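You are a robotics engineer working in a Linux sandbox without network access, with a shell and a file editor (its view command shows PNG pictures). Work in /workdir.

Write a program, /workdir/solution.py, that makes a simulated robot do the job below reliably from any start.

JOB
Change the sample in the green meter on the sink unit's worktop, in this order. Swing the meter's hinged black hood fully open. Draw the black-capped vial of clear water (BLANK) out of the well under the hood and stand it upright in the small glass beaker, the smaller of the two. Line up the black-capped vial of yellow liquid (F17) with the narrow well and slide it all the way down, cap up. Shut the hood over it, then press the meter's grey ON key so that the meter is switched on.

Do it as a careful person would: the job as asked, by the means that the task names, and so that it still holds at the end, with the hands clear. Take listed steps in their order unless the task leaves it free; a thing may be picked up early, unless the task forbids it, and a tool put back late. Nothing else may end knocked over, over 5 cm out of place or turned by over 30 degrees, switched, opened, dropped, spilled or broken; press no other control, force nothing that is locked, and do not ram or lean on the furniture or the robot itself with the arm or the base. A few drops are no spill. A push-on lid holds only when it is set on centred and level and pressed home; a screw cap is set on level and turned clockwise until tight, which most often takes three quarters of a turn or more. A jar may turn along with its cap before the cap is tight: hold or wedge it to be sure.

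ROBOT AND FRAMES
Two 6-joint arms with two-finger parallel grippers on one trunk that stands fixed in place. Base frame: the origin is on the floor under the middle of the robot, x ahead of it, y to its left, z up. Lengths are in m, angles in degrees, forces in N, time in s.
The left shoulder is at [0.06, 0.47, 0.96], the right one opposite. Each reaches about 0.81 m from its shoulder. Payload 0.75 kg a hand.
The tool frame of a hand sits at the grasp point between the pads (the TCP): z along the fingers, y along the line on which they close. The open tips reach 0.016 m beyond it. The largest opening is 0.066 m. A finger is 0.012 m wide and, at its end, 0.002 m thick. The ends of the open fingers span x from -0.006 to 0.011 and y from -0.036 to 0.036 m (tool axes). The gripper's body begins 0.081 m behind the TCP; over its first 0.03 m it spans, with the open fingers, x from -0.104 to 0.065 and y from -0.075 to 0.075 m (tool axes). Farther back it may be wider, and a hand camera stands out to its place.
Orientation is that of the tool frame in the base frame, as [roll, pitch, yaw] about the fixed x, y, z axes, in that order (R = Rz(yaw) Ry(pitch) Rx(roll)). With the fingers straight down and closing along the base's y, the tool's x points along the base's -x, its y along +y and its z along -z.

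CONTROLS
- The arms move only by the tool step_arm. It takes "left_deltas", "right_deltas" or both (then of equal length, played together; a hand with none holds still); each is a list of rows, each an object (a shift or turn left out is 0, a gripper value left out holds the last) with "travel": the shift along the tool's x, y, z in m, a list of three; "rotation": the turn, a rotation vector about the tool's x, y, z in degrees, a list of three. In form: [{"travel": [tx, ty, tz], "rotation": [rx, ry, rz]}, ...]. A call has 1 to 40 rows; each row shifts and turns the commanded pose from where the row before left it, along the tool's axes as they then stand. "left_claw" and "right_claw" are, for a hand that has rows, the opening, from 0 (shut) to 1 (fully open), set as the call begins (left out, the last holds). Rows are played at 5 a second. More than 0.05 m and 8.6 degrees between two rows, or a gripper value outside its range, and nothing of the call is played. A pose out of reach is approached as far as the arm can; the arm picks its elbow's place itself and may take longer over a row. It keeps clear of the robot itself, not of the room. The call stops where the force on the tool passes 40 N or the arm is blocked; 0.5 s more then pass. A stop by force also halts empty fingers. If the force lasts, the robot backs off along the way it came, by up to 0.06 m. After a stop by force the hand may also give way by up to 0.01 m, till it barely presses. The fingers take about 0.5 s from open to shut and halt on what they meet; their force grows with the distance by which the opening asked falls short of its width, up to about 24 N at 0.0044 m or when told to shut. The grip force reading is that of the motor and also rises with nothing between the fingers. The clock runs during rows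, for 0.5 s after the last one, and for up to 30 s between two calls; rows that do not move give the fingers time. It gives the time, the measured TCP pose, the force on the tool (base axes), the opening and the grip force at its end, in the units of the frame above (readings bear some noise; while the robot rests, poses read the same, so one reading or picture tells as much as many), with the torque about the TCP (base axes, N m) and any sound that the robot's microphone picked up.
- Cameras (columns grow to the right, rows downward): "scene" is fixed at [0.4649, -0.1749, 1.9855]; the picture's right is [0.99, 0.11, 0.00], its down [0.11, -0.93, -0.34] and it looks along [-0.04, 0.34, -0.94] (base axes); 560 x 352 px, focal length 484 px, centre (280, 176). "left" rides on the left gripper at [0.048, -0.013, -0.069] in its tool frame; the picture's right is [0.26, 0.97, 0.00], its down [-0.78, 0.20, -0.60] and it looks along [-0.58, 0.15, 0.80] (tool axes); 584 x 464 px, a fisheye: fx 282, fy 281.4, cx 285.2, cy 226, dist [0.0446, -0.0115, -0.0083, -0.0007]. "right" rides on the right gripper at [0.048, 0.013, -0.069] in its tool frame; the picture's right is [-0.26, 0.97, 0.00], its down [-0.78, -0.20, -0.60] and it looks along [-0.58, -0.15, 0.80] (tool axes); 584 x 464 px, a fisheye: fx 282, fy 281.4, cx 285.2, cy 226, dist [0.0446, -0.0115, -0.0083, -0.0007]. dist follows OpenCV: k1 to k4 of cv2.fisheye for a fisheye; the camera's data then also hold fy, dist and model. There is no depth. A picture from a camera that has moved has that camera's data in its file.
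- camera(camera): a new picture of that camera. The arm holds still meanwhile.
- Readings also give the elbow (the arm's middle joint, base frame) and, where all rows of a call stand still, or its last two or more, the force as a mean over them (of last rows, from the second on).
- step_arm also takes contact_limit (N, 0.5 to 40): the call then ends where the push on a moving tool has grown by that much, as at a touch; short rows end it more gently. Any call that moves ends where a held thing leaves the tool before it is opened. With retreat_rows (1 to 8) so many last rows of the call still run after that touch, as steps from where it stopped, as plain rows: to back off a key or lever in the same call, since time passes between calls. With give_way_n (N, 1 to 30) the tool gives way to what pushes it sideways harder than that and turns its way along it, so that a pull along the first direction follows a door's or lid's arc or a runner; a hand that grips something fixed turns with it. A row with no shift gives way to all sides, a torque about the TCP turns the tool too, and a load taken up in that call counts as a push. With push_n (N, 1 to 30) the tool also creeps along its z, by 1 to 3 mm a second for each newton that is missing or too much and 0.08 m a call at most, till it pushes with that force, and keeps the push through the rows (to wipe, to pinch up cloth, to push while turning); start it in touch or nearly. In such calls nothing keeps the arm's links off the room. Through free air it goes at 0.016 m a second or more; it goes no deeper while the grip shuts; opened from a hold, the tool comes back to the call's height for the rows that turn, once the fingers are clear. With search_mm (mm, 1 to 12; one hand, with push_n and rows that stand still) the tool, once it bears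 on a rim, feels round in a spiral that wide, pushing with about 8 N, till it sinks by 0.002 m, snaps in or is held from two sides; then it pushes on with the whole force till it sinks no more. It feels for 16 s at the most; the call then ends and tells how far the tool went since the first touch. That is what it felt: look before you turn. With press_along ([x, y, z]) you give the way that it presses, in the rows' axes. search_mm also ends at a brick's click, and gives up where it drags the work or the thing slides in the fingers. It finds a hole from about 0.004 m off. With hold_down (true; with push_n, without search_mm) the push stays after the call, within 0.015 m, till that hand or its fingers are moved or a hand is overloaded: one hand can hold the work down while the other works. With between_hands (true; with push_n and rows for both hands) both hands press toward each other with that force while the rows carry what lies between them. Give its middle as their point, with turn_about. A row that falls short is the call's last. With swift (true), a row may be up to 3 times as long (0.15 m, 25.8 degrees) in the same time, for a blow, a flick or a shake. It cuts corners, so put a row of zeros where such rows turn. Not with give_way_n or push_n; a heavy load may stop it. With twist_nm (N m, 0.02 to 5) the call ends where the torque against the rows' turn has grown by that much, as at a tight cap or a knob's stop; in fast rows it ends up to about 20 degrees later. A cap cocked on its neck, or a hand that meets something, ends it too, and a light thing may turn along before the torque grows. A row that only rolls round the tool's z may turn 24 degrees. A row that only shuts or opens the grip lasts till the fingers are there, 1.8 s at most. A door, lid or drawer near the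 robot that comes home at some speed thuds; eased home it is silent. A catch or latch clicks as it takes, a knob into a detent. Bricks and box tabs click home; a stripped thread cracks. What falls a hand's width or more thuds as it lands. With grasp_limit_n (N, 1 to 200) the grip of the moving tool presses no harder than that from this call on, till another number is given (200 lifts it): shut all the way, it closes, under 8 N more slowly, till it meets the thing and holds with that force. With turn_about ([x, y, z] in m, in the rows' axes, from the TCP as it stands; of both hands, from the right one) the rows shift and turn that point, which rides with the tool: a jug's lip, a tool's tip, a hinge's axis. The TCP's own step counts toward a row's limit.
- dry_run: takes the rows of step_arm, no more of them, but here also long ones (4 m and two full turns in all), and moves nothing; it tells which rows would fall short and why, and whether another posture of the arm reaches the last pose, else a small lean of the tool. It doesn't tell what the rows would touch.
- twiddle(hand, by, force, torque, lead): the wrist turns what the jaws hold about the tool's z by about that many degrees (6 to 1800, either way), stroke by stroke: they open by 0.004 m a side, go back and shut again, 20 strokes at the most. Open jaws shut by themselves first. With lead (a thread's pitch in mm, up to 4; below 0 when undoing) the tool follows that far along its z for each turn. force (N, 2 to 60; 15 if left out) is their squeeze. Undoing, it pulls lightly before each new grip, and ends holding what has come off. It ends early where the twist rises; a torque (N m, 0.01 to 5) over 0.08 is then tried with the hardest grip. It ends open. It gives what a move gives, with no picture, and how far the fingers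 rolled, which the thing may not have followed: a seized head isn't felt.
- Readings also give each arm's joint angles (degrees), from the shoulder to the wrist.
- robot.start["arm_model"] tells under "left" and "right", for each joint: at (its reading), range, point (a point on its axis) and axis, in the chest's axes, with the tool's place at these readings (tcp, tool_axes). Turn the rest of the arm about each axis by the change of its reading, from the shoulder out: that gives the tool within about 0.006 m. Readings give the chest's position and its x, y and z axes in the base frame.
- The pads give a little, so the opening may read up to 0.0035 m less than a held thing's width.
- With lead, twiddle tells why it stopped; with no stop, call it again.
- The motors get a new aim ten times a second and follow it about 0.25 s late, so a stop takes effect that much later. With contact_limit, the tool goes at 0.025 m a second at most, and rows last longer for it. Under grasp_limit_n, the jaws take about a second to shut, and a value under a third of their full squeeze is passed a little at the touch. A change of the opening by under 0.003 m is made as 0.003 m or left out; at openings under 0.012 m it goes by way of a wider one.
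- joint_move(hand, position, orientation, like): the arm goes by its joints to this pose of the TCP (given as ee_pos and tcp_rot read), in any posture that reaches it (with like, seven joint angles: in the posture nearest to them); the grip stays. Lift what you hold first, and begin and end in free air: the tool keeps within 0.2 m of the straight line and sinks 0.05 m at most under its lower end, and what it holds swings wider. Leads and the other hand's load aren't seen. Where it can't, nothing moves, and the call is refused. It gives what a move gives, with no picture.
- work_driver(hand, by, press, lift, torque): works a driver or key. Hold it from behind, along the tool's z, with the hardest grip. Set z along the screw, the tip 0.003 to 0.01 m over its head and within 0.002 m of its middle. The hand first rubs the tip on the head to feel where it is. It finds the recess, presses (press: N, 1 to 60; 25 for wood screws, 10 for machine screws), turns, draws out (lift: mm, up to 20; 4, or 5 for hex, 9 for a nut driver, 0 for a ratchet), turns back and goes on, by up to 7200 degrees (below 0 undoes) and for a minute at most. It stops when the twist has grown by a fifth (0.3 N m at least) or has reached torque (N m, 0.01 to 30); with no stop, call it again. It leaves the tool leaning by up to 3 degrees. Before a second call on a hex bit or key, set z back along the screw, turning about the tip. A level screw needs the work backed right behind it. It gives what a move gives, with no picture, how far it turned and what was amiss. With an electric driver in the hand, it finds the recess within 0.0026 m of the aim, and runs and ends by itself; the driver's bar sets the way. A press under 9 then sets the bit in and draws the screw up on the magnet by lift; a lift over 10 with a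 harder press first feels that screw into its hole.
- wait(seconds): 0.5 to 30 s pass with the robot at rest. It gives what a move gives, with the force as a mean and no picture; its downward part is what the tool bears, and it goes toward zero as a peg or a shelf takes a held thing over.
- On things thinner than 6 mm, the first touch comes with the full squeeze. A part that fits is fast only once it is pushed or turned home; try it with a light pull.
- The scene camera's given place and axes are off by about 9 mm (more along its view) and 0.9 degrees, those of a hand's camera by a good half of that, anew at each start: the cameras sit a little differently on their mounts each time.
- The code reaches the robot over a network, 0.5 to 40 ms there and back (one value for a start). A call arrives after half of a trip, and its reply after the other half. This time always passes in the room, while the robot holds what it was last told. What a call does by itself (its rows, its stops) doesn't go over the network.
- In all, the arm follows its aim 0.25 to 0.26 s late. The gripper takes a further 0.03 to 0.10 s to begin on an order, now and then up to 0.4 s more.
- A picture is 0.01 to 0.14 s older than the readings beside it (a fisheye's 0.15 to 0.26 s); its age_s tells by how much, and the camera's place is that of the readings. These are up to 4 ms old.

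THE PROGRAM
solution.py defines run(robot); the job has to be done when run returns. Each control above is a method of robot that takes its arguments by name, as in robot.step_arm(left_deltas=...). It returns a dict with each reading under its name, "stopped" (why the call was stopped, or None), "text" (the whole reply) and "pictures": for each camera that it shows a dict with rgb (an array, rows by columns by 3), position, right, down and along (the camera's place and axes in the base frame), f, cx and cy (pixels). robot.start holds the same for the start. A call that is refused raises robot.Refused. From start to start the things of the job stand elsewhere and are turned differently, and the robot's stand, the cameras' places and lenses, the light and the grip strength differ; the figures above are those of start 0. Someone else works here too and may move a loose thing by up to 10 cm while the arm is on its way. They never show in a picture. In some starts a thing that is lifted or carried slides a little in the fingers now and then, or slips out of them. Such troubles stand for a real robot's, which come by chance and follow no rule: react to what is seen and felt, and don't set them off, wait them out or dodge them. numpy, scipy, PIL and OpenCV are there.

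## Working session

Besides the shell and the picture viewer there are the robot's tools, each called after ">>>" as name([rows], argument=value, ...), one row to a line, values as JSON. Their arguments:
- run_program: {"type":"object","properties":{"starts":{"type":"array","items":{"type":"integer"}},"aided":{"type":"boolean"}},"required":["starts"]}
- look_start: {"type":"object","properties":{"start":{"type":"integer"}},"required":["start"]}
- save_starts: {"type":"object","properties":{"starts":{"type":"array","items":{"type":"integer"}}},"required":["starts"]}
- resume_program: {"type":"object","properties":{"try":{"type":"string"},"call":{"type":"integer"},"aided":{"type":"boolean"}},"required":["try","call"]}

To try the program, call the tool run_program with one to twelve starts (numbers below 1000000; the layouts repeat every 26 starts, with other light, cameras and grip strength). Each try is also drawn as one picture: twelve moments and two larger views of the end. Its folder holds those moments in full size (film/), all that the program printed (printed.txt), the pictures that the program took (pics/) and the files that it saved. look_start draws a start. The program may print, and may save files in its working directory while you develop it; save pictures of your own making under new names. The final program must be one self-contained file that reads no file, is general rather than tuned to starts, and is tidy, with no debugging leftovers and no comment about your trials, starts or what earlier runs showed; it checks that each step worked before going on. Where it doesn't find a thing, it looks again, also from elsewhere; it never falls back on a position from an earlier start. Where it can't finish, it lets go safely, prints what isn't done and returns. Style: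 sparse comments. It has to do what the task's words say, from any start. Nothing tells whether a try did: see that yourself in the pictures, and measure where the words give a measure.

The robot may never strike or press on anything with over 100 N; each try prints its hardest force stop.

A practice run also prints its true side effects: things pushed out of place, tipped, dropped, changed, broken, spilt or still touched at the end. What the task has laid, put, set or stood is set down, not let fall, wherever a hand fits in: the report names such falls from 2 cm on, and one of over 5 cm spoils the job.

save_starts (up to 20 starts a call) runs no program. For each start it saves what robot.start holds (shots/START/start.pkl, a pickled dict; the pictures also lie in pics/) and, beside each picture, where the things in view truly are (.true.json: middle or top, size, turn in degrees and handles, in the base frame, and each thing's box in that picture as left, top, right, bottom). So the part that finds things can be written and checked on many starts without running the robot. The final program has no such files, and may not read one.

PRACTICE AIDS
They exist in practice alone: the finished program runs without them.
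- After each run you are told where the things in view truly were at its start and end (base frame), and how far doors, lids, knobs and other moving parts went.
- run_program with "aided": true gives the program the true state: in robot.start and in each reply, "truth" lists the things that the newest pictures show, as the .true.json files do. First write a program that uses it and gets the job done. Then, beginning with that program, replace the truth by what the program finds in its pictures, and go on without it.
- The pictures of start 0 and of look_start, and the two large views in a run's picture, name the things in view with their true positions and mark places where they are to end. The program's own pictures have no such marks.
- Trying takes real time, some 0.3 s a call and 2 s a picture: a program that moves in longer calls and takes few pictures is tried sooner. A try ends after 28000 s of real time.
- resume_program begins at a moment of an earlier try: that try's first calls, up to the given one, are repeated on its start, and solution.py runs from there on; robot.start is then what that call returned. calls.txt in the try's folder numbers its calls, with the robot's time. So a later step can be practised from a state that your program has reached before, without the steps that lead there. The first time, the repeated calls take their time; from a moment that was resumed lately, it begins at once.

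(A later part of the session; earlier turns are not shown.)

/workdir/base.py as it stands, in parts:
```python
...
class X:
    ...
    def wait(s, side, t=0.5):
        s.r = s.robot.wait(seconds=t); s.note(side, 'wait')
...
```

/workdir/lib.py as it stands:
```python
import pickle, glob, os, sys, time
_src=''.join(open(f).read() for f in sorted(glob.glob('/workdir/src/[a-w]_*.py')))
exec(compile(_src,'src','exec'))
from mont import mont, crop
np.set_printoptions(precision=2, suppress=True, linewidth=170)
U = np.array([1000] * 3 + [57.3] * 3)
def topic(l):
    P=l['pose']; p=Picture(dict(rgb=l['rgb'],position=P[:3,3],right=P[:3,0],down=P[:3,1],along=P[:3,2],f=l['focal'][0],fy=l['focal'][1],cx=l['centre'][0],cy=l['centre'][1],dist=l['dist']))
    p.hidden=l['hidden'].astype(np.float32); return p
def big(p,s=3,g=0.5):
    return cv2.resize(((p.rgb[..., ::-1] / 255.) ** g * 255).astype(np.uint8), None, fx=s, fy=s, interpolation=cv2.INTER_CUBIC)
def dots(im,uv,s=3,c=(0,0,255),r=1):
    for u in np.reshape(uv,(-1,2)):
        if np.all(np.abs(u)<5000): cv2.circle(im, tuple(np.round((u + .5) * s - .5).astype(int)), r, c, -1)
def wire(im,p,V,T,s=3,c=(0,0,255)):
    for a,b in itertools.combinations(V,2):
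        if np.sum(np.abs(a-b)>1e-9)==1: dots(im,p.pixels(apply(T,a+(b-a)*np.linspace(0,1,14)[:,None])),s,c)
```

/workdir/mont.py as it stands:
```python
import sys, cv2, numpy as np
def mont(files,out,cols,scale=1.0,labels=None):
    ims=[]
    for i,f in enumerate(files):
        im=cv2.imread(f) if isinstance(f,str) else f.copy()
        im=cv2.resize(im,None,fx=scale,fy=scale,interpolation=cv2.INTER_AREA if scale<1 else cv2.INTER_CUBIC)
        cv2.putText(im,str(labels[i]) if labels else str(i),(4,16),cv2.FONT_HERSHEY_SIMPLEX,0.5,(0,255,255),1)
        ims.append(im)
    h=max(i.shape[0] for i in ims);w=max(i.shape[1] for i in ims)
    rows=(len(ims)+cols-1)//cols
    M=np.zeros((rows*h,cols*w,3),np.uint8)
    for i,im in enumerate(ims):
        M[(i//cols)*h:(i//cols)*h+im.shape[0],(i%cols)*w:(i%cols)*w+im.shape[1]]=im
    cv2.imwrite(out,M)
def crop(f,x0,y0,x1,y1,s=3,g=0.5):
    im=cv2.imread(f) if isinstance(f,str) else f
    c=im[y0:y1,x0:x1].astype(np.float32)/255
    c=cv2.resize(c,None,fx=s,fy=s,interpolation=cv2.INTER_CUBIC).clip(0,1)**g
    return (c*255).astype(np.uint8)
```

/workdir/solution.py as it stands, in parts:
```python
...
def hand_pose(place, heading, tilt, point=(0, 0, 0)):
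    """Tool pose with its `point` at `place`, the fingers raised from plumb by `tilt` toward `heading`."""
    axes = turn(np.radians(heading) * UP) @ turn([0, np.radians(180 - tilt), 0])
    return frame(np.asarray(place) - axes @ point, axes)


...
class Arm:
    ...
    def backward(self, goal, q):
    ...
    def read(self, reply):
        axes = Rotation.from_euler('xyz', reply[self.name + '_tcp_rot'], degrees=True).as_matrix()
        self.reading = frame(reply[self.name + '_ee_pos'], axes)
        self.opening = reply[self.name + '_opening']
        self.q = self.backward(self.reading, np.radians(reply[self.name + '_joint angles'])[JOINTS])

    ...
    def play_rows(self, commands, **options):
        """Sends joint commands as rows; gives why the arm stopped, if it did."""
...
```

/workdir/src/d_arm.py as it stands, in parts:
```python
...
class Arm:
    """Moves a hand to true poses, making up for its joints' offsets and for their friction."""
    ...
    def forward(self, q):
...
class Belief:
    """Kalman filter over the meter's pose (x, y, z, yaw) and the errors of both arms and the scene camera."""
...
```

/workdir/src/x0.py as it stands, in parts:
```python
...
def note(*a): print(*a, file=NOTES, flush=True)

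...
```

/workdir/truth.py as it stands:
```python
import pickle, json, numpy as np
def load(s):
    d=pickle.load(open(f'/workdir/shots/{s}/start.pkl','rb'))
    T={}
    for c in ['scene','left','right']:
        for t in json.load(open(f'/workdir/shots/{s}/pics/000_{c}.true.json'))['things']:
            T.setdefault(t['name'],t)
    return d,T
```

```bash
cd /workdir/runs && cat 009_start4/notes.txt; grep -v "^[a-z_ ]*:" 009_start9/notes.txt
```

```text
every row is in reach
t: 2.1
left_ee_pos: [0.403, 0.4476, 1.1428]
left_tcp_rot: [-179.7, 48.3, -179.9]
left_contact_force: [10.6, -2.1, 8.2]
left_ft_torque: [-0.12, 0.32, 0.05]
left_opening: 0.066
left_grip_force: 0.1
left_joint angles: [6.4, -31.0, 0.0, 115.7, -6.3, 47.4, 8.6]
left_elbow: [-0.0429, 0.4821, 1.2477]
right_ee_pos: [0.3006, -0.4702, 1.1583]
right_tcp_rot: [-179.9, -0.4, -179.8]
right_contact_force: [-1.2, 0.8, -2.9]
right_ft_torque: [-0.03, -0.3, -0.05]
right_opening: 0.066
right_grip_force: 0.1
right_joint angles: [0.1, -19.2, 0.0, 90.7, -0.1, 108.9, -0.2]
right_elbow: [0.018, -0.4699, 1.2629]
chest position: [0.0002, 0.0, 0.96]
chest axes: [[1.0, 0.0, 0.0], [0.0, 1.0, 0.0], [0.0, 0.0, 1.0]]
[-42.64 -32.59  48.61  -6.22 -64.55 -40.46] [-0.26 -1.3   0.31 -0.28 -0.7  -0.13]
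big [ 18.49  22.47 -22.76   5.91  23.97  -8.35] [ 0.52  0.31 -1.47  0.07  0.47  0.26]
    [-0.19 -2.02 -1.35 -0.63 -0.44 -0.75] [ 0.1  -1.37 -1.62  0.1   0.11  0.22] [-0.06 -0.15 -0.18  0.14 -0.06 -0.1 ]
    [0.88 2.96 2.35 1.35 1.2  1.26] [ 0.48  0.22 -0.79 -0.2   0.57  0.65] 
    [-0.44 -2.13 -2.35 -1.04 -0.62 -0.63] [-0.1  -1.39 -0.99 -0.18 -0.16 -0.08] 
    [0.31 1.24 1.52 0.8  0.84 0.49] [ 0.43  0.45 -0.41 -0.14  0.12  0.55] 
    [-0.59  1.1  -1.91  0.36 -1.01  0.6 ] [ 0.    0.01 -1.05 -0.32 -0.23  0.19] 
    [ 0.98 -2.8   2.01 -1.46  1.21 -1.28] [ 0.22 -1.59 -0.06 -0.06  0.16 -0.13] 
    [-0.7   2.06 -1.46  0.86 -1.09  1.19] [-0.1   0.1  -1.15  0.1  -0.11  0.05] 
    [ 0.42 -1.24  0.97 -0.46  0.68 -0.83] [ 0.31 -1.74 -0.01 -0.28  0.33 -0.24] 
big [ 12.9   21.73 -13.37  -0.12 -26.96   0.87] [ 0.31 -0.1  -1.27 -0.26 -0.03  0.03]
    [-0.68 -1.62 -1.77 -0.32 -0.33 -1.49] [ 0.39 -2.18 -1.   -0.54 -0.49  0.73] [-0.02 -0.07 -0.25  0.03  0.02 -0.02]
    [1.55 2.53 2.27 0.31 0.91 2.3 ] [ 0.05 -0.24 -0.02  0.32  0.17  0.05] 
    [-1.03 -1.67 -1.61 -0.23 -0.82 -1.62] [ 0.06 -2.31 -0.96 -0.47 -0.37  0.3 ] 
    [0.41 0.88 1.45 0.72 0.46 0.72] [ 0.49 -0.11 -0.32 -0.35  0.29  0.7 ] 
    [-0.59  1.1  -2.1   0.14 -0.72  0.45] [ 0.05 -0.55 -0.77 -0.32 -0.36  0.49] 
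    [ 1.14 -2.75  2.47 -1.39  1.   -1.06] [ 0.11 -2.2  -0.24 -0.13  0.25 -0.04] 
    [-0.67  1.43 -1.04  0.67 -1.18  1.26] [-0.24  0.11 -1.75  0.21  0.07  0.05] 
    [ 0.54 -1.13  1.01 -0.73  1.13 -0.68] [ 0.06 -1.84 -0.66  0.1   0.06 -0.39] 
big [  5.18  -3.81  12.07 -47.69   3.62  65.37] [ 0.15 -1.41  0.01 -0.24 -0.03  0.22]
    [-0.23 -2.69 -1.01 -0.56 -0.36 -0.52] [-0.22 -2.42 -0.48 -0.28 -0.47 -0.07] [-0.03 -0.13 -0.15  0.04 -0.05 -0.05]
    [0.76 2.09 2.78 0.91 0.73 1.58] [ 0.25  0.02 -0.11 -0.02  0.45  0.  ] 
    [-1.01 -1.44 -2.75 -0.28 -0.75 -2.26] [ 0.24 -2.28  0.09 -0.76 -0.17  0.9 ] 
    [0.68 1.74 0.93 0.74 1.13 1.09] [ 0.4  -0.94  1.25 -0.66 -0.17  0.93] 
    [-0.79  0.09 -0.62  0.15 -1.61  0.66] [ 0.17 -0.38 -0.67 -0.63  0.08  0.52] 
    [ 1.09 -2.81  2.55 -1.47  1.27 -0.81] [ 0.28 -1.97 -0.23 -0.36  0.4  -0.28] 
    [-0.7   1.61 -1.25  0.67 -1.07  1.15] [-0.04  0.16 -1.53 -0.01  0.12 -0.07] 
    [ 0.55 -0.82  0.86 -0.89  0.98 -0.75] [ 0.25 -2.1  -0.29  0.03  0.26 -0.43] 
big [  5.64  13.36 -15.59  48.84 -18.81 -65.33] [ 0.27 -0.35 -0.69  0.03 -0.05 -0.05]
    [-0.59 -1.71 -1.11  0.42 -0.71 -1.94] [ 0.26 -2.35 -1.08 -0.99 -0.14  1.09] [ 0.03 -0.12 -0.19 -0.2   0.01  0.25]
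    [ 1.42  2.35  1.9  -0.02  1.66  2.8 ] [ 0.02 -0.18  0.21  0.43 -0.21 -0.36] 
    [-1.18 -1.55 -1.77 -0.13 -1.08 -2.42] [ 0.18 -2.37 -0.58 -0.46 -0.49  0.7 ] 
    [0.66 1.23 0.83 0.59 0.95 1.25] [ 0.36 -0.52  0.69 -0.21 -0.31  0.57] 
    [-0.64  0.32 -0.77 -0.06 -1.36  0.51] [-0.02 -0.18 -1.09  0.03 -0.31  0.3 ] 
    [ 0.93 -2.12  1.92 -0.59  1.   -1.62] [ 0.25 -2.46 -0.01 -0.58  0.29  0.32] 
    [-0.46  1.84 -2.05  0.25 -0.78  1.6 ] [-0.31 -0.56 -0.51  0.19 -0.29  0.08] 
    [ 0.66 -0.69  0.94 -1.43  0.95 -0.3 ] [-0.14 -2.95  0.65  0.78 -0.12 -0.74] 
every row is in reach
t: 71.2
left_ee_pos: [0.4027, 0.4493, 1.1406]
left_tcp_rot: [-179.8, 48.5, -179.9]
left_contact_force: [8.0, -0.7, 0.2]
left_ft_torque: [-0.11, -0.2, -0.06]
left_opening: 0.066
left_grip_force: 0.1
left_joint angles: [6.0, -31.2, 0.0, 116.4, -6.0, 46.8, 8.1]
left_elbow: [-0.0441, 0.481, 1.2471]
right_ee_pos: [0.4028, -0.4505, 1.1432]
right_tcp_rot: [-179.7, 48.5, -179.9]
right_contact_force: [10.0, 1.7, 8.2]
right_ft_torque: [-0.14, 0.38, -0.08]
right_opening: 0.066
right_grip_force: 0.1
right_joint angles: [6.0, -31.2, 0.0, 115.9, -6.4, 47.2, 8.2]
right_elbow: [-0.0439, -0.481, 1.247]
chest position: [0.0002, 0.0, 0.96]
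chest axes: [[1.0, 0.0, 0.0], [0.0, 1.0, 0.0], [0.0, 0.0, 1.0]]
[  5.93 -11.99  25.1   -6.3  -61.67   8.45] [ 0.11 -1.14  0.18 -0.01 -0.55  0.07]
every row is in reach
[-30.23 -24.39  39.04  -6.53 -63.42 -27.63] [-0.38 -1.12  0.21  0.14 -0.62 -0.75]
big [ 18.71  23.17 -23.67   6.31  24.54  -8.74] [ 0.18 -0.23 -0.66  0.07 -0.01  0.05]
    [-0.32 -2.5  -1.24 -0.45 -0.66 -0.41] [-0.1  -1.42 -0.92 -0.09 -0.15 -0.34] [-0.09 -0.04 -0.13  0.04 -0.03 -0.09]
    [0.65 2.98 2.5  1.17 1.11 0.95] [ 0.53  0.04 -0.29 -0.1   0.36  0.39] 
    [-0.42 -1.85 -2.36 -1.12 -0.58 -0.69] [-0.06 -1.85 -0.47  0.   -0.42 -0.28] 
    [0.74 1.2  1.63 0.52 0.37 0.97] [ 0.04  0.03 -0.    0.32  0.33 -0.13] 
    [-0.66  0.72 -1.79  0.08 -0.44  0.18] [-0.32 -0.03 -0.76  0.43 -0.6  -0.07] 
    [ 0.63 -2.73  2.08 -0.76  1.25 -1.65] [ 0.25 -1.7   0.16 -0.01 -0.24 -0.02] 
    [-0.7   2.39 -1.95  0.71 -1.03  1.33] [-0.07 -0.35 -0.44  0.29 -0.57  0.01] 
    [ 0.63 -1.58  1.14 -0.57  0.65 -0.8 ] [ 0.14 -1.85  0.52  0.02 -0.1  -0.31] 
big [ 12.82  21.78 -13.22   0.22 -27.17   0.54] [ 0.23 -0.27 -0.9  -0.28 -0.23  0.28]
    [-0.45 -1.7  -1.55 -0.58 -0.76 -0.72] [ 0.08 -2.27 -0.85 -0.3  -0.26  0.2 ] [-0.06 -0.07 -0.16  0.06 -0.07 -0.08]
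    [0.98 2.52 1.99 0.98 1.58 1.58] [ 0.35 -0.33  0.32 -0.14 -0.17  0.29] 
    [-0.77 -1.82 -1.42 -0.88 -1.04 -1.2 ] [ 0.1  -2.24 -0.82 -0.28 -0.49  0.13] 
    [0.85 1.47 0.99 0.35 0.43 1.38] [ 0.09 -0.64  0.29  0.21  0.2  -0.13] 
    [-0.73  0.45 -1.43  0.17 -0.93  0.17] [-0.2  -0.42 -0.83  0.22 -0.23 -0.06] 
    [ 0.92 -2.12  1.47 -1.29  1.47 -1.29] [ 0.08 -2.7   0.7   0.31 -0.1  -0.37] 
    [-0.71  1.34 -1.    1.27 -1.04  0.82] [-0.23 -0.3  -0.85  0.06 -0.42  0.17] 
    [ 0.6  -1.11  1.23 -0.91  0.4  -0.21] [ 0.01 -2.26  0.03  0.13  0.3  -0.75] 
big [  5.07  -4.24  12.79 -47.37   3.53  64.87] [ 0.17 -1.42 -0.02 -0.52  0.26  0.34]
    [-0.35 -3.19 -0.53 -0.8  -0.4  -0.55] [-0.08 -1.93 -0.99 -0.32 -0.15  0.09] [ 0.03 -0.03 -0.26 -0.04  0.09  0.03]
    [0.93 2.52 2.64 0.87 1.01 1.73] [ 0.16 -0.01 -0.37  0.05  0.35 -0.07] 
    [-0.67 -1.97 -1.98 -0.7  -0.5  -1.2 ] [-0.19 -1.78 -0.94 -0.28 -0.51 -0.24] 
    [0.48 1.49 1.23 0.4  0.47 1.18] [ 0.17 -0.18 -0.07  0.16  0.14 -0.3 ] 
    [-0.8   0.41 -1.4   0.68 -1.    0.04] [-0.05  0.07 -1.22 -0.34 -0.22 -0.1 ] 
    [ 1.08 -2.4   1.96 -1.47  1.14 -1.27] [ 0.06 -1.93 -0.18 -0.06  0.23 -0.43] 
    [-0.77  1.99 -1.64  0.92 -0.97  1.05] [-0.19 -0.18 -1.09  0.04 -0.15 -0.12] 
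    [ 0.54 -1.3   1.07 -0.79  0.8  -0.69] [ 0.12 -1.96 -0.06 -0.02  0.16 -0.55] 
big [  5.76  13.14 -14.79  49.06 -19.06 -65.76] [ 0.04  0.01 -1.26 -0.23  0.15  0.27]
    [-0.25 -1.37 -1.94 -1.37 -0.39  0.39] [-0.31 -2.32 -0.81  0.54 -0.26 -0.92] [-0.04 -0.09 -0.23  0.05  0.02 -0.11]
    [1.31 2.26 2.69 1.23 1.12 1.42] [-0.38 -0.09 -0.28  0.46  0.19 -0.62] 
    [-0.94 -1.38 -2.29 -1.11 -0.79 -1.07] [-0.46 -2.45 -0.53  0.55 -0.38 -0.91] 
    [0.38 1.1  1.52 1.36 0.66 0.24] [ 0.   -0.47  0.05  0.03  0.09 -0.03] 
    [-0.81  0.83 -2.22  0.26 -0.54  0.24] [-0.21 -0.64 -0.29 -0.05 -0.74 -0.03] 
    [ 0.8  -2.49  2.58 -0.85  0.74 -1.59] [ 0.19 -2.55  0.14 -0.4   0.12 -0.04] 
    [-0.63  1.94 -2.05  0.2  -0.99  1.66] [-0.2  -0.75 -0.37  0.42 -0.25 -0.34] 
    [ 0.4  -1.26  1.71  0.11  0.56 -1.82] [ 0.24 -2.56  0.02 -0.53  0.32  0.36] 
every row is in reach
[  5.97 -11.88  24.85  -6.15 -61.23   8.05] [ 0.18 -1.26  0.4  -0.21 -0.92  0.39]
```

```bash
cd /workdir && python - <<'EOF'
from lib import *
from truth import load
class R: pass
for s in (4,9):
    d,T=load(s); r=R(); r.start=d; a=Arm(r,'left',Belief())
    rec=pickle.load(open(f'runs/009_start{s}/rec.pkl','rb'))
    for b in range(4):
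        blk=rec[9*b:9*b+9]
        lag=np.array([c-q for q0,q,c in blk]); sg=np.array([np.sign(q-q0) for q0,q,c in blk])
        res=lag.copy(); hs=[]
        for j in range(6):
            A=np.c_[np.ones(9),sg[:,j]]; x=np.linalg.lstsq(A,lag[:,j],rcond=None)[0]; res[:,j]-=A@x; hs.append(np.degrees(x))
        J=a.forward(blk[0][1])[1]
        print(s,b,'sag',np.array(hs)[:,0],'h',np.array(hs)[:,1],'res sd',np.degrees(res.std(0)),'cart',(res@J.T).std(0)*U)
EOF
cat runs/009_start4/calls.txt | cut -c1-300 | head -12; python t7.py
```

```text
4 0 sag [ 0.18 -0.65 -0.79 -0.1   0.11  0.18] h [0.21 0.87 0.47 0.   0.21 0.18] res sd [0.1  0.15 0.28 0.15 0.16 0.22] cart [0.59 1.09 1.39 0.19 0.15 0.13]
4 1 sag [ 0.13 -1.15 -0.73 -0.15 -0.02  0.21] h [0.07 0.98 0.42 0.11 0.21 0.06] res sd [0.19 0.2  0.29 0.27 0.17 0.35] cart [1.27 1.21 0.79 0.12 0.14 0.15]
4 2 sag [ 0.15 -1.16 -0.26 -0.33  0.03  0.18] h [ 0.11  0.88  0.39 -0.    0.15  0.14] res sd [0.13 0.38 0.58 0.28 0.24 0.44] cart [1.65 1.01 2.41 0.19 0.21 0.11]
4 3 sag [ 0.09 -1.44 -0.2  -0.1  -0.17  0.21] h [ 0.06  1.09  0.59 -0.14  0.08 -0.06] res sd [0.2  0.2  0.27 0.49 0.19 0.52] cart [1.23 1.36 1.41 0.22 0.21 0.19]
9 0 sag [ 0.04 -0.91 -0.28  0.09 -0.18 -0.07] h [0.18 0.8  0.37 0.11 0.25 0.12] res sd [0.14 0.16 0.24 0.15 0.21 0.18] cart [0.74 0.67 0.82 0.15 0.17 0.14]
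9 1 sag [ 0.05 -1.38 -0.26 -0.01 -0.13 -0.04] h [0.11 0.99 0.59 0.02 0.19 0.15] res sd [0.14 0.16 0.16 0.23 0.15 0.29] cart [0.72 0.91 1.1  0.15 0.1  0.13]
9 2 sag [ 0.   -0.94 -0.6  -0.13 -0.01 -0.17] h [0.13 0.86 0.46 0.11 0.24 0.12] res sd [0.05 0.17 0.12 0.19 0.11 0.22] cart [0.47 0.47 1.41 0.15 0.1  0.15]
9 3 sag [-0.14 -1.43 -0.33  0.12 -0.06 -0.23] h [ 0.16  1.04  0.32 -0.11  0.24 -0.15] res sd [0.18 0.23 0.28 0.38 0.22 0.42] cart [1.59 0.67 0.83 0.27 0.23 0.21]
1 0.1 s dry_run
2 2.1 s joint_move
3 4.4 s step_arm
4 5.5 s step_arm
5 9.1 s wait
6 10.4 s step_arm
7 11.7 s step_arm
8 12.9 s step_arm
9 14.0 s step_arm
10 15.1 s step_arm
11 16.2 s step_arm
12 17.4 s step_arm
4 big [(np.float64(0.18), np.float64(0.25)), (np.float64(0.58), np.float64(0.34)), (np.float64(0.32), np.float64(0.21)), (np.float64(0.12), np.float64(0.25)), (np.float64(0.04), np.float64(0.35)), (np.float64(0.23), np.float64(0.4))]
4 small [(np.float64(0.18), np.float64(0.12)), (np.float64(0.74), np.float64(0.07)), (np.float64(0.5), np.float64(0.1)), (np.float64(0.11), np.float64(0.1)), (np.float64(0.18), np.float64(0.09)), (np.float64(0.25), np.float64(0.19))]
[ 0.    0.08  0.5  -0.   -0.58  0.  ] [-0.02  0.01  0.65  0.01 -0.56 -0.02] [-0.16 -0.1   0.18  0.48 -0.38 -0.55]
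[ 0.   -0.56  0.58 -0.   -0.02  0.  ] [ 0.   -0.01  0.59  0.   -0.08  0.  ] [-0.16 -0.65  0.16  0.48 -0.32 -0.55]
[ 0.   -0.56  0.57 -0.   -0.01  0.  ] [ 0.04 -0.24  0.59 -0.03 -0.06  0.05] [-0.2  -0.97  0.14  0.51 -0.27 -0.6 ]
[ 0.   -0.56  0.57 -0.   -0.    0.  ] [-0.02 -0.48  0.49  0.02 -0.11 -0.03] [-0.18 -1.05  0.21  0.49 -0.16 -0.57]
[ 0.   -0.56  0.56 -0.    0.    0.  ] [ 0.02 -0.87  0.73 -0.02  0.14  0.03] [-0.2  -0.74  0.04  0.51 -0.3  -0.6 ]
[ 0.   -0.56  0.56 -0.    0.01  0.  ] [-0.01 -0.56  0.6   0.01 -0.14 -0.01] [-0.19 -0.75  0.    0.5  -0.16 -0.59]
[ 0.   -0.56  0.55 -0.    0.01  0.  ] [-0.05 -0.59  0.55  0.04  0.04 -0.07] [-0.14 -0.72  0.01  0.46 -0.19 -0.52]
[ 0.   -0.56  0.55 -0.    0.02  0.  ] [-0.01 -0.42  0.38  0.01  0.05 -0.01] [-0.13 -0.86  0.18  0.46 -0.22 -0.51]
[ 0.   -0.57  0.54 -0.    0.02  0.  ] [-0.04 -0.63  0.67  0.03 -0.04 -0.05] [-0.1  -0.8   0.04  0.43 -0.15 -0.46]
[-0.    0.57 -0.54  0.   -0.02 -0.  ] [-0.01  0.01 -0.03  0.01  0.02 -0.02] [-0.09 -0.24 -0.47  0.42 -0.19 -0.45]
[-0.    0.56 -0.55  0.   -0.02 -0.  ] [-0.05 -0.02 -0.06  0.04 -0.12 -0.07] [-0.03  0.34 -0.95  0.38 -0.09 -0.38]
[-0.    0.56 -0.55  0.   -0.01 -0.  ] [-0.02  0.01 -0.53  0.01  0.02 -0.02] [-0.02  0.89 -0.97  0.37 -0.13 -0.35]
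[-0.    0.56 -0.56  0.   -0.01 -0.  ] [ 0.02  0.63 -0.65 -0.02  0.02  0.03] [-0.04  0.83 -0.88  0.39 -0.16 -0.38]
[-0.    0.56 -0.56  0.   -0.   -0.  ] [-0.    0.68 -0.55  0.   -0.13 -0.  ] [-0.04  0.72 -0.89  0.39 -0.03 -0.38]
[-0.    0.56 -0.57  0.    0.   -0.  ] [-0.03  0.56 -0.52  0.02  0.06 -0.04] [-0.    0.71 -0.93  0.36 -0.08 -0.34]
[-0.    0.56 -0.57  0.    0.01 -0.  ] [-0.01  0.57 -0.54  0.   -0.04 -0.01] [ 0.    0.7  -0.97  0.36 -0.04 -0.33]
[-0.    0.56 -0.58  0.    0.02 -0.  ] [ 0.    0.41 -0.47 -0.   -0.14  0.  ] [-0.    0.85 -1.07  0.36  0.11 -0.34]
7 big [(np.float64(0.05), np.float64(0.14)), (np.float64(0.95), np.float64(0.21)), (np.float64(0.2), np.float64(0.2)), (np.float64(0.11), np.float64(0.26)), (np.float64(0.25), np.float64(0.18)), (np.float64(0.04), np.float64(0.2))]
7 small [(np.float64(0.12), np.float64(0.05)), (np.float64(1.06), np.float64(0.04)), (np.float64(0.28), np.float64(0.1)), (np.float64(0.11), np.float64(0.03)), (np.float64(0.13), np.float64(0.09)), (np.float64(0.14), np.float64(0.06))]
57 [ -0.3638   0.5841   0.6226  -0.0031  -0.0618  -0.0874   0.9741 128.614 ] [ 4.4666  3.1584  5.4142  0.198   0.2243  0.3052  0.0199 10.1268]
```

```bash
cd /workdir/src && cat > x2.py <<'EOF'
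def run(robot):
    B = Belief(); rec = []
    arm = Arm(robot, 'left', B)
    G = hand_pose([0.45, 0.25, 1.2], -25, 25)
    r = robot.joint_move(hand='left', position=G[:3, 3].tolist(), orientation=Rotation.from_matrix(G[:3, :3]).as_euler('xyz', degrees=True).tolist())
    arm.read(r); arm.command = arm.backward(G, arm.q); q00 = arm.command
    d = np.radians([1, 1, -1, 1, 1, 1])
    for size, rows in ((0.1, 1), (0.3, 1), (1.0, 1), (1.0, 5)):
        arm.play_rows([q00 - 3 * d] * 2); arm.play_rows([q00] * 3); arm.read(robot.wait(seconds=2))
        note('size', size, rows)
        for k in range(12):
            q0 = arm.q; c = arm.command
            arm.play_rows([c + d * size * (i + 1) / rows for i in range(rows)] + [c + d * size] * 2)
            lag = arm.command - arm.q
            note('   ', np.degrees(arm.q - q0), np.degrees(lag), arm.forward(arm.q)[1] @ lag * U)
        for k in range(3):
            q0 = arm.q; arm.play_rows([arm.command] * 3); lag = arm.command - arm.q
            note('  0', np.degrees(arm.q - q0), np.degrees(lag), arm.forward(arm.q)[1] @ lag * U)
EOF
cat [a-w]_*.py x0.py x2.py > ../solution.py
```

```text
(no output)
```

>>> run_program(starts=[4], aided=true)

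```text
start 4: the program ran to its end; ended at 99 s after 73 calls; force stops 0; side effects: none; picture: runs/010_start4/film.png
truly, at the start (base frame, m): meter hood middle [0.487, 0.2, 0.99], turned to -0.0 degrees (shut 0.0, open 100.0); small beaker middle [0.352, -0.007, 0.946], turned 119.0 degrees; sample vial middle [0.469, 0.05, 0.945], turned 90.0 degrees; meter well top [0.489, 0.2, 0.922], turned 0.0 degrees; meter power key middle [0.354, 0.22, 0.963], slid to -0.0 (shut 0.0, open 0.002); meter read key middle [0.354, 0.18, 0.963], slid to -0.0 (shut 0.0, open 0.002); turbidity meter middle [0.436, 0.2, 0.936], turned 0.0 degrees; vial cap middle [0.469, 0.05, 0.977], turned 90.0 degrees; sponge middle [0.4, -0.25, 0.926]
truly, at the end (base frame, m): meter hood middle [0.487, 0.2, 0.99], turned to -0.0 degrees (shut 0.0, open 100.0); small beaker middle [0.352, -0.007, 0.946], turned 119.0 degrees; sample vial middle [0.469, 0.05, 0.945], turned 90.0 degrees; meter well top [0.489, 0.2, 0.922], turned 0.0 degrees; meter power key middle [0.354, 0.22, 0.963], slid to -0.0 (shut 0.0, open 0.002); meter read key middle [0.354, 0.18, 0.963], slid to -0.0 (shut 0.0, open 0.002); vial cap middle [0.469, 0.05, 0.977], turned 90.0 degrees; turbidity meter middle [0.436, 0.2, 0.936], turned 0.0 degrees; sponge middle [0.4, -0.25, 0.926]; top sink unit drawer middle [0.525, 0.128, 0.787], slid to 0.0 (shut 0.0, open 0.475); waste jug middle [0.629, -0.15, 0.982], turned 100.0 degrees
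truly, parts that move: meter hood turns from 0 (shut) to 100 (open) degrees: -0 at the start, -0 to -0 on the way, -0 at the end; meter power key slides from 0 (shut) to 2 (open) mm: -0 at the start, -0 to -0 on the way, -0 at the end; meter read key slides from 0 (shut) to 2 (open) mm: -0 at the start, -0 to -0 on the way, -0 at the end; top sink unit drawer slides from 0 (shut) to 475 (open) mm: 0 at the start, 0 to 0 on the way, 0 at the end
```

```bash
cd /workdir/runs && cat 010_start4/notes.txt
```

```text
size 0.1 1
    [ 0.03  0.04 -0.1  -0.01  0.06  0.02] [ 0.12 -0.09 -0.88  0.31  0.15  0.08] [-0.95 -1.81  5.88 -0.69 -0.55 -0.17]
    [ 0.18  0.26 -0.25  0.5   0.36  0.08] [ 0.05 -0.24 -0.73 -0.09 -0.11  0.11] [ 0.06 -0.09  6.55 -0.52 -0.95  0.09]
    [ 0.05 -0.01 -0.13 -0.02  0.14  0.04] [ 0.09 -0.13 -0.7   0.03 -0.15  0.16] [ 0.15 -1.06  5.52 -0.58 -0.8   0.04]
    [ 0.18  0.14 -0.03  0.18 -0.03  0.08] [ 0.01 -0.17 -0.77 -0.05 -0.03  0.18] [ 0.16 -0.04  6.11 -0.53 -0.82  0.17]
    [ 0.02 -0.01  0.   -0.06 -0.09  0.11] [ 0.09 -0.06 -0.87  0.11  0.16  0.17] [-0.45 -1.01  5.59 -0.55 -0.58  0.03]
    [ 0.04  0.29 -0.2   0.19  0.39  0.14] [ 0.15 -0.25 -0.77  0.02 -0.13  0.13] [-0.44 -1.2   6.86 -0.66 -0.96 -0.04]
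    [ 0.05  0.29 -0.41  0.08  0.12  0.04] [ 0.2  -0.44 -0.46  0.04 -0.15  0.19] [-1.56 -1.07  6.45 -0.64 -0.84 -0.05]
    [ 0.2   0.01 -0.1  -0.12  0.1   0.27] [ 0.1  -0.35 -0.46  0.26 -0.15  0.02] [-1.29 -1.24  5.73 -0.7  -0.69 -0.2 ]
    [ 0.05  0.05 -0.01  0.17 -0.15  0.05] [ 0.16 -0.3  -0.55  0.19  0.11  0.07] [-1.81 -1.11  5.52 -0.55 -0.53 -0.16]
    [ 0.12  0.05  0.27  0.07 -0.13  0.12] [ 0.14 -0.25 -0.92  0.22  0.34  0.05] [-1.9  -0.99  7.1  -0.62 -0.59 -0.17]
    [ 0.13 -0.1   0.19  0.36  0.37  0.23] [ 0.11 -0.04 -1.21 -0.05  0.07 -0.08] [ 0.39 -1.07  7.67 -0.56 -1.05 -0.16]
    [ 0.11  0.02 -0.15 -0.02  0.03  0.01] [ 0.1   0.03 -1.16  0.07  0.14  0.01] [ 0.24 -1.32  6.65 -0.58 -0.81 -0.11]
  0 [ 0.01  0.03 -0.09 -0.01  0.05  0.01] [ 0.08 -0.   -1.08  0.07  0.09  0.  ] [ 0.24 -1.22  6.45 -0.58 -0.81 -0.11]
  0 [ 0.01  0.04 -0.08 -0.    0.04  0.  ] [ 0.08 -0.04 -1.    0.08  0.05 -0.  ] [ 0.14 -1.12  6.35 -0.58 -0.81 -0.11]
  0 [ 0.01  0.02 -0.05 -0.01  0.03  0.01] [ 0.07 -0.07 -0.94  0.08  0.02 -0.01] [ 0.13 -1.02  6.25 -0.58 -0.81 -0.11]
size 0.3 1
    [ 0.43  0.54 -0.63  0.14  0.78  0.03] [ 0.29 -0.71 -0.09  0.28 -0.1   0.53] [-3.74 -1.58  6.25 -0.87 -0.56  0.08]
    [ 0.27  0.12 -0.19  0.43  0.22  0.43] [ 0.32 -0.54 -0.2   0.15 -0.03  0.4 ] [-3.16 -1.7   5.48 -0.65 -0.52 -0.02]
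    [ 0.19  0.08 -0.02  0.41  0.    0.46] [ 0.43 -0.31 -0.48  0.04  0.27  0.24] [-3.21 -2.22  5.02 -0.39 -0.39 -0.23]
    [ 0.4   0.58 -0.6   0.26  0.6   0.02] [ 0.34 -0.59 -0.17  0.08 -0.03  0.52] [-3.28 -1.43  5.77 -0.66 -0.55  0.11]
    [ 0.33  0.12 -0.05  0.31  0.38  0.61] [ 0.3  -0.41 -0.43  0.08 -0.12  0.21] [-2.07 -1.82  6.   -0.63 -0.74 -0.14]
    [ 0.23  0.1  -0.17  0.38  0.12  0.33] [ 0.37 -0.21 -0.55 -0.01  0.06  0.18] [-1.91 -2.2   4.95 -0.43 -0.56 -0.19]
    [0.37 0.1  0.11 0.14 0.16 0.28] [ 0.29 -0.02 -0.96  0.15  0.2   0.21] [-1.25 -2.57  5.7  -0.6  -0.54 -0.16]
    [ 0.38  0.43 -0.4   0.13  0.54  0.38] [ 0.22 -0.15 -0.87  0.32 -0.04  0.12] [-1.14 -2.64  6.43 -0.85 -0.7  -0.24]
    [ 0.26  0.38 -0.37  0.54  0.13  0.  ] [ 0.26 -0.23 -0.79  0.08  0.13  0.42] [-1.66 -1.69  6.4  -0.67 -0.62  0.1 ]
    [ 0.37 -0.    0.05  0.28  0.08  0.65] [ 0.19  0.07 -1.15  0.1   0.36  0.07] [-0.7  -1.72  5.86 -0.49 -0.53 -0.17]
    [ 0.48  0.64 -0.81  0.11  0.73  0.49] [ 0.01 -0.26 -0.64  0.29 -0.07 -0.13] [-0.68 -0.84  6.   -0.72 -0.69 -0.25]
    [ 0.15  0.19 -0.21  0.58  0.15 -0.09] [ 0.16 -0.15 -0.73  0.01  0.08  0.26] [-0.79 -1.05  5.47 -0.53 -0.6   0.08]
  0 [ 0.    0.06 -0.12 -0.    0.07  0.01] [ 0.16 -0.21 -0.61  0.01  0.02  0.25] [-0.89 -0.94  5.27 -0.53 -0.6   0.08]
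  0 [ 0.01  0.03 -0.06 -0.    0.03  0.01] [ 0.14 -0.23 -0.55  0.02 -0.01  0.24] [-0.89 -0.84  5.16 -0.53 -0.6   0.08]
  0 [ 0.03 -0.05  0.08 -0.03 -0.13  0.02] [ 0.11 -0.18 -0.64  0.04  0.11  0.22] [-0.89 -0.64  5.07 -0.49 -0.51  0.08]
size 1.0 1
    [ 0.99  0.52 -0.14  0.94  0.43  1.03] [-0.    0.09 -1.29  0.29  0.57 -0.07] [-0.61 -0.79  6.41 -0.54 -0.41 -0.17]
    [ 0.73  0.94 -1.16  1.18  1.28  0.65] [ 0.26  0.15 -1.13  0.11  0.29  0.27] [-0.6  -2.51  5.32 -0.54 -0.48 -0.05]
    [ 1.06  1.19 -1.07  1.18  1.09  1.12] [ 0.2  -0.04 -1.06 -0.07  0.2   0.15] [-0.5  -1.32  6.45 -0.49 -0.75 -0.03]
    [ 0.86  1.38 -1.67  0.65  1.46  0.76] [ 0.35 -0.42 -0.39  0.28 -0.26  0.39] [-2.42 -2.88  6.   -0.92 -0.66 -0.09]
    [ 1.08  0.79 -0.75  1.02  0.72  1.1 ] [ 0.27 -0.21 -0.64  0.26  0.02  0.29] [-1.95 -2.37  5.5  -0.75 -0.48 -0.1 ]
    [ 0.91  0.99 -0.96  1.2   1.18  1.06] [ 0.36 -0.2  -0.69  0.07 -0.17  0.24] [-1.46 -2.8   5.81 -0.72 -0.76 -0.16]
    [ 1.04  1.01 -1.01  0.89  1.04  1.08] [ 0.32 -0.21 -0.68  0.17 -0.2   0.15] [-1.47 -2.85  5.84 -0.82 -0.73 -0.23]
    [ 1.09  1.03 -1.08  0.82  0.98  1.05] [ 0.23 -0.24 -0.6   0.35 -0.18  0.11] [-1.67 -2.6   5.61 -0.9  -0.57 -0.26]
    [ 1.03  0.62 -0.11  1.08  0.37  0.91] [ 0.21  0.14 -1.48  0.27  0.45  0.2 ] [-1.11 -2.37  6.93 -0.76 -0.5  -0.17]
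    [ 1.12  1.14 -1.26  0.9   1.07  1.18] [ 0.08  0.   -1.22  0.37  0.38  0.01] [-1.15 -1.49  6.64 -0.79 -0.43 -0.26]
    [ 0.85  1.2  -1.33  1.3   1.23  0.89] [ 0.23 -0.2  -0.9   0.07  0.15  0.13] [-1.55 -1.39  6.48 -0.67 -0.65 -0.15]
    [ 1.08  0.7  -0.59  0.79  0.51  1.1 ] [ 0.15  0.1  -1.31  0.28  0.63  0.03] [-1.67 -1.28  6.07 -0.55 -0.29 -0.33]
  0 [-0.03 -0.05  0.11  0.1  -0.09 -0.01] [ 0.17  0.15 -1.42  0.18  0.72  0.04] [-1.57 -1.18  6.18 -0.47 -0.33 -0.31]
  0 [-0.    0.11 -0.16  0.03  0.14  0.03] [ 0.18  0.04 -1.26  0.15  0.57  0.01] [-1.57 -1.07  6.27 -0.51 -0.42 -0.31]
  0 [ 0.01  0.01  0.01 -0.   -0.02  0.01] [ 0.17  0.03 -1.27  0.15  0.59  0.  ] [-1.57 -0.97  6.37 -0.51 -0.42 -0.31]
size 1.0 5
    [ 1.02  0.68 -0.44  0.93  0.57  1.05] [ 0.26  0.14 -1.35 -0.01  0.39  0.34] [-0.4  -2.09  6.61 -0.53 -0.63  0.07]
    [ 1.19  1.27 -1.66  0.82  1.58  1.07] [ 0.07 -0.12 -0.69  0.17 -0.18  0.27] [ 0.09 -1.41  5.4  -0.75 -0.71  0.11]
    [ 1.11  0.62 -0.28  1.27  0.45  1.24] [-0.04  0.26 -1.41 -0.1   0.36  0.03] [ 1.5  -0.23  5.96 -0.36 -0.7   0.1 ]
    [ 0.93  1.22 -1.27  0.89  1.17  0.94] [ 0.03  0.04 -1.14  0.01  0.19  0.09] [ 0.48 -0.68  6.22 -0.54 -0.72  0.04]
    [ 1.06  0.91 -0.66  0.59  0.88  1.06] [-0.02  0.13 -1.48  0.42  0.31  0.03] [ 0.18 -1.7   7.41 -0.92 -0.62 -0.13]
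    [ 0.82  0.98 -1.19  1.42  1.01  0.77] [ 0.16  0.15 -1.29  0.01  0.3   0.26] [ 0.04 -1.61  6.03 -0.55 -0.62  0.07]
    [ 1.01  1.03 -0.93  0.88  0.84  1.02] [ 0.15  0.11 -1.35  0.13  0.46  0.24] [-0.66 -1.56  6.47 -0.6  -0.5  -0.  ]
    [ 0.94  1.34 -1.39  1.19  1.3   1.2 ] [ 0.21 -0.22 -0.96 -0.05  0.16  0.04] [-1.16 -1.01  7.12 -0.6  -0.83 -0.16]
    [ 1.04  0.94 -0.96  0.9   0.84  0.83] [ 0.18 -0.16 -1.    0.05  0.32  0.21] [-1.43 -0.86  6.72 -0.59 -0.59 -0.03]
    [ 0.97  0.89 -0.6   0.83  0.79  1.09] [ 0.2  -0.05 -1.41  0.22  0.54  0.12] [-1.83 -1.51  7.95 -0.74 -0.57 -0.24]
    [ 0.92  0.96 -1.31  1.06  1.09  0.96] [ 0.28 -0.01 -1.1   0.16  0.45  0.16] [-2.15 -1.8   5.89 -0.54 -0.38 -0.25]
    [ 1.16  1.11 -1.15  1.02  1.35  1.19] [ 0.12 -0.12 -0.95  0.14  0.1  -0.03] [-0.78 -1.26  6.15 -0.74 -0.64 -0.23]
  0 [ 0.    0.07 -0.15  0.    0.08  0.01] [ 0.12 -0.19 -0.8   0.14  0.02 -0.05] [-0.88 -1.16  5.94 -0.74 -0.64 -0.23]
  0 [-0.02 -0.1   0.16  0.07 -0.18 -0.04] [ 0.15 -0.08 -0.97  0.07  0.2  -0.01] [-0.88 -1.06  5.85 -0.6  -0.6  -0.21]
  0 [ 0.02  0.05 -0.1  -0.    0.05  0.03] [ 0.13 -0.14 -0.86  0.07  0.16 -0.04] [-0.89 -0.86  5.75 -0.6  -0.6  -0.21]
```

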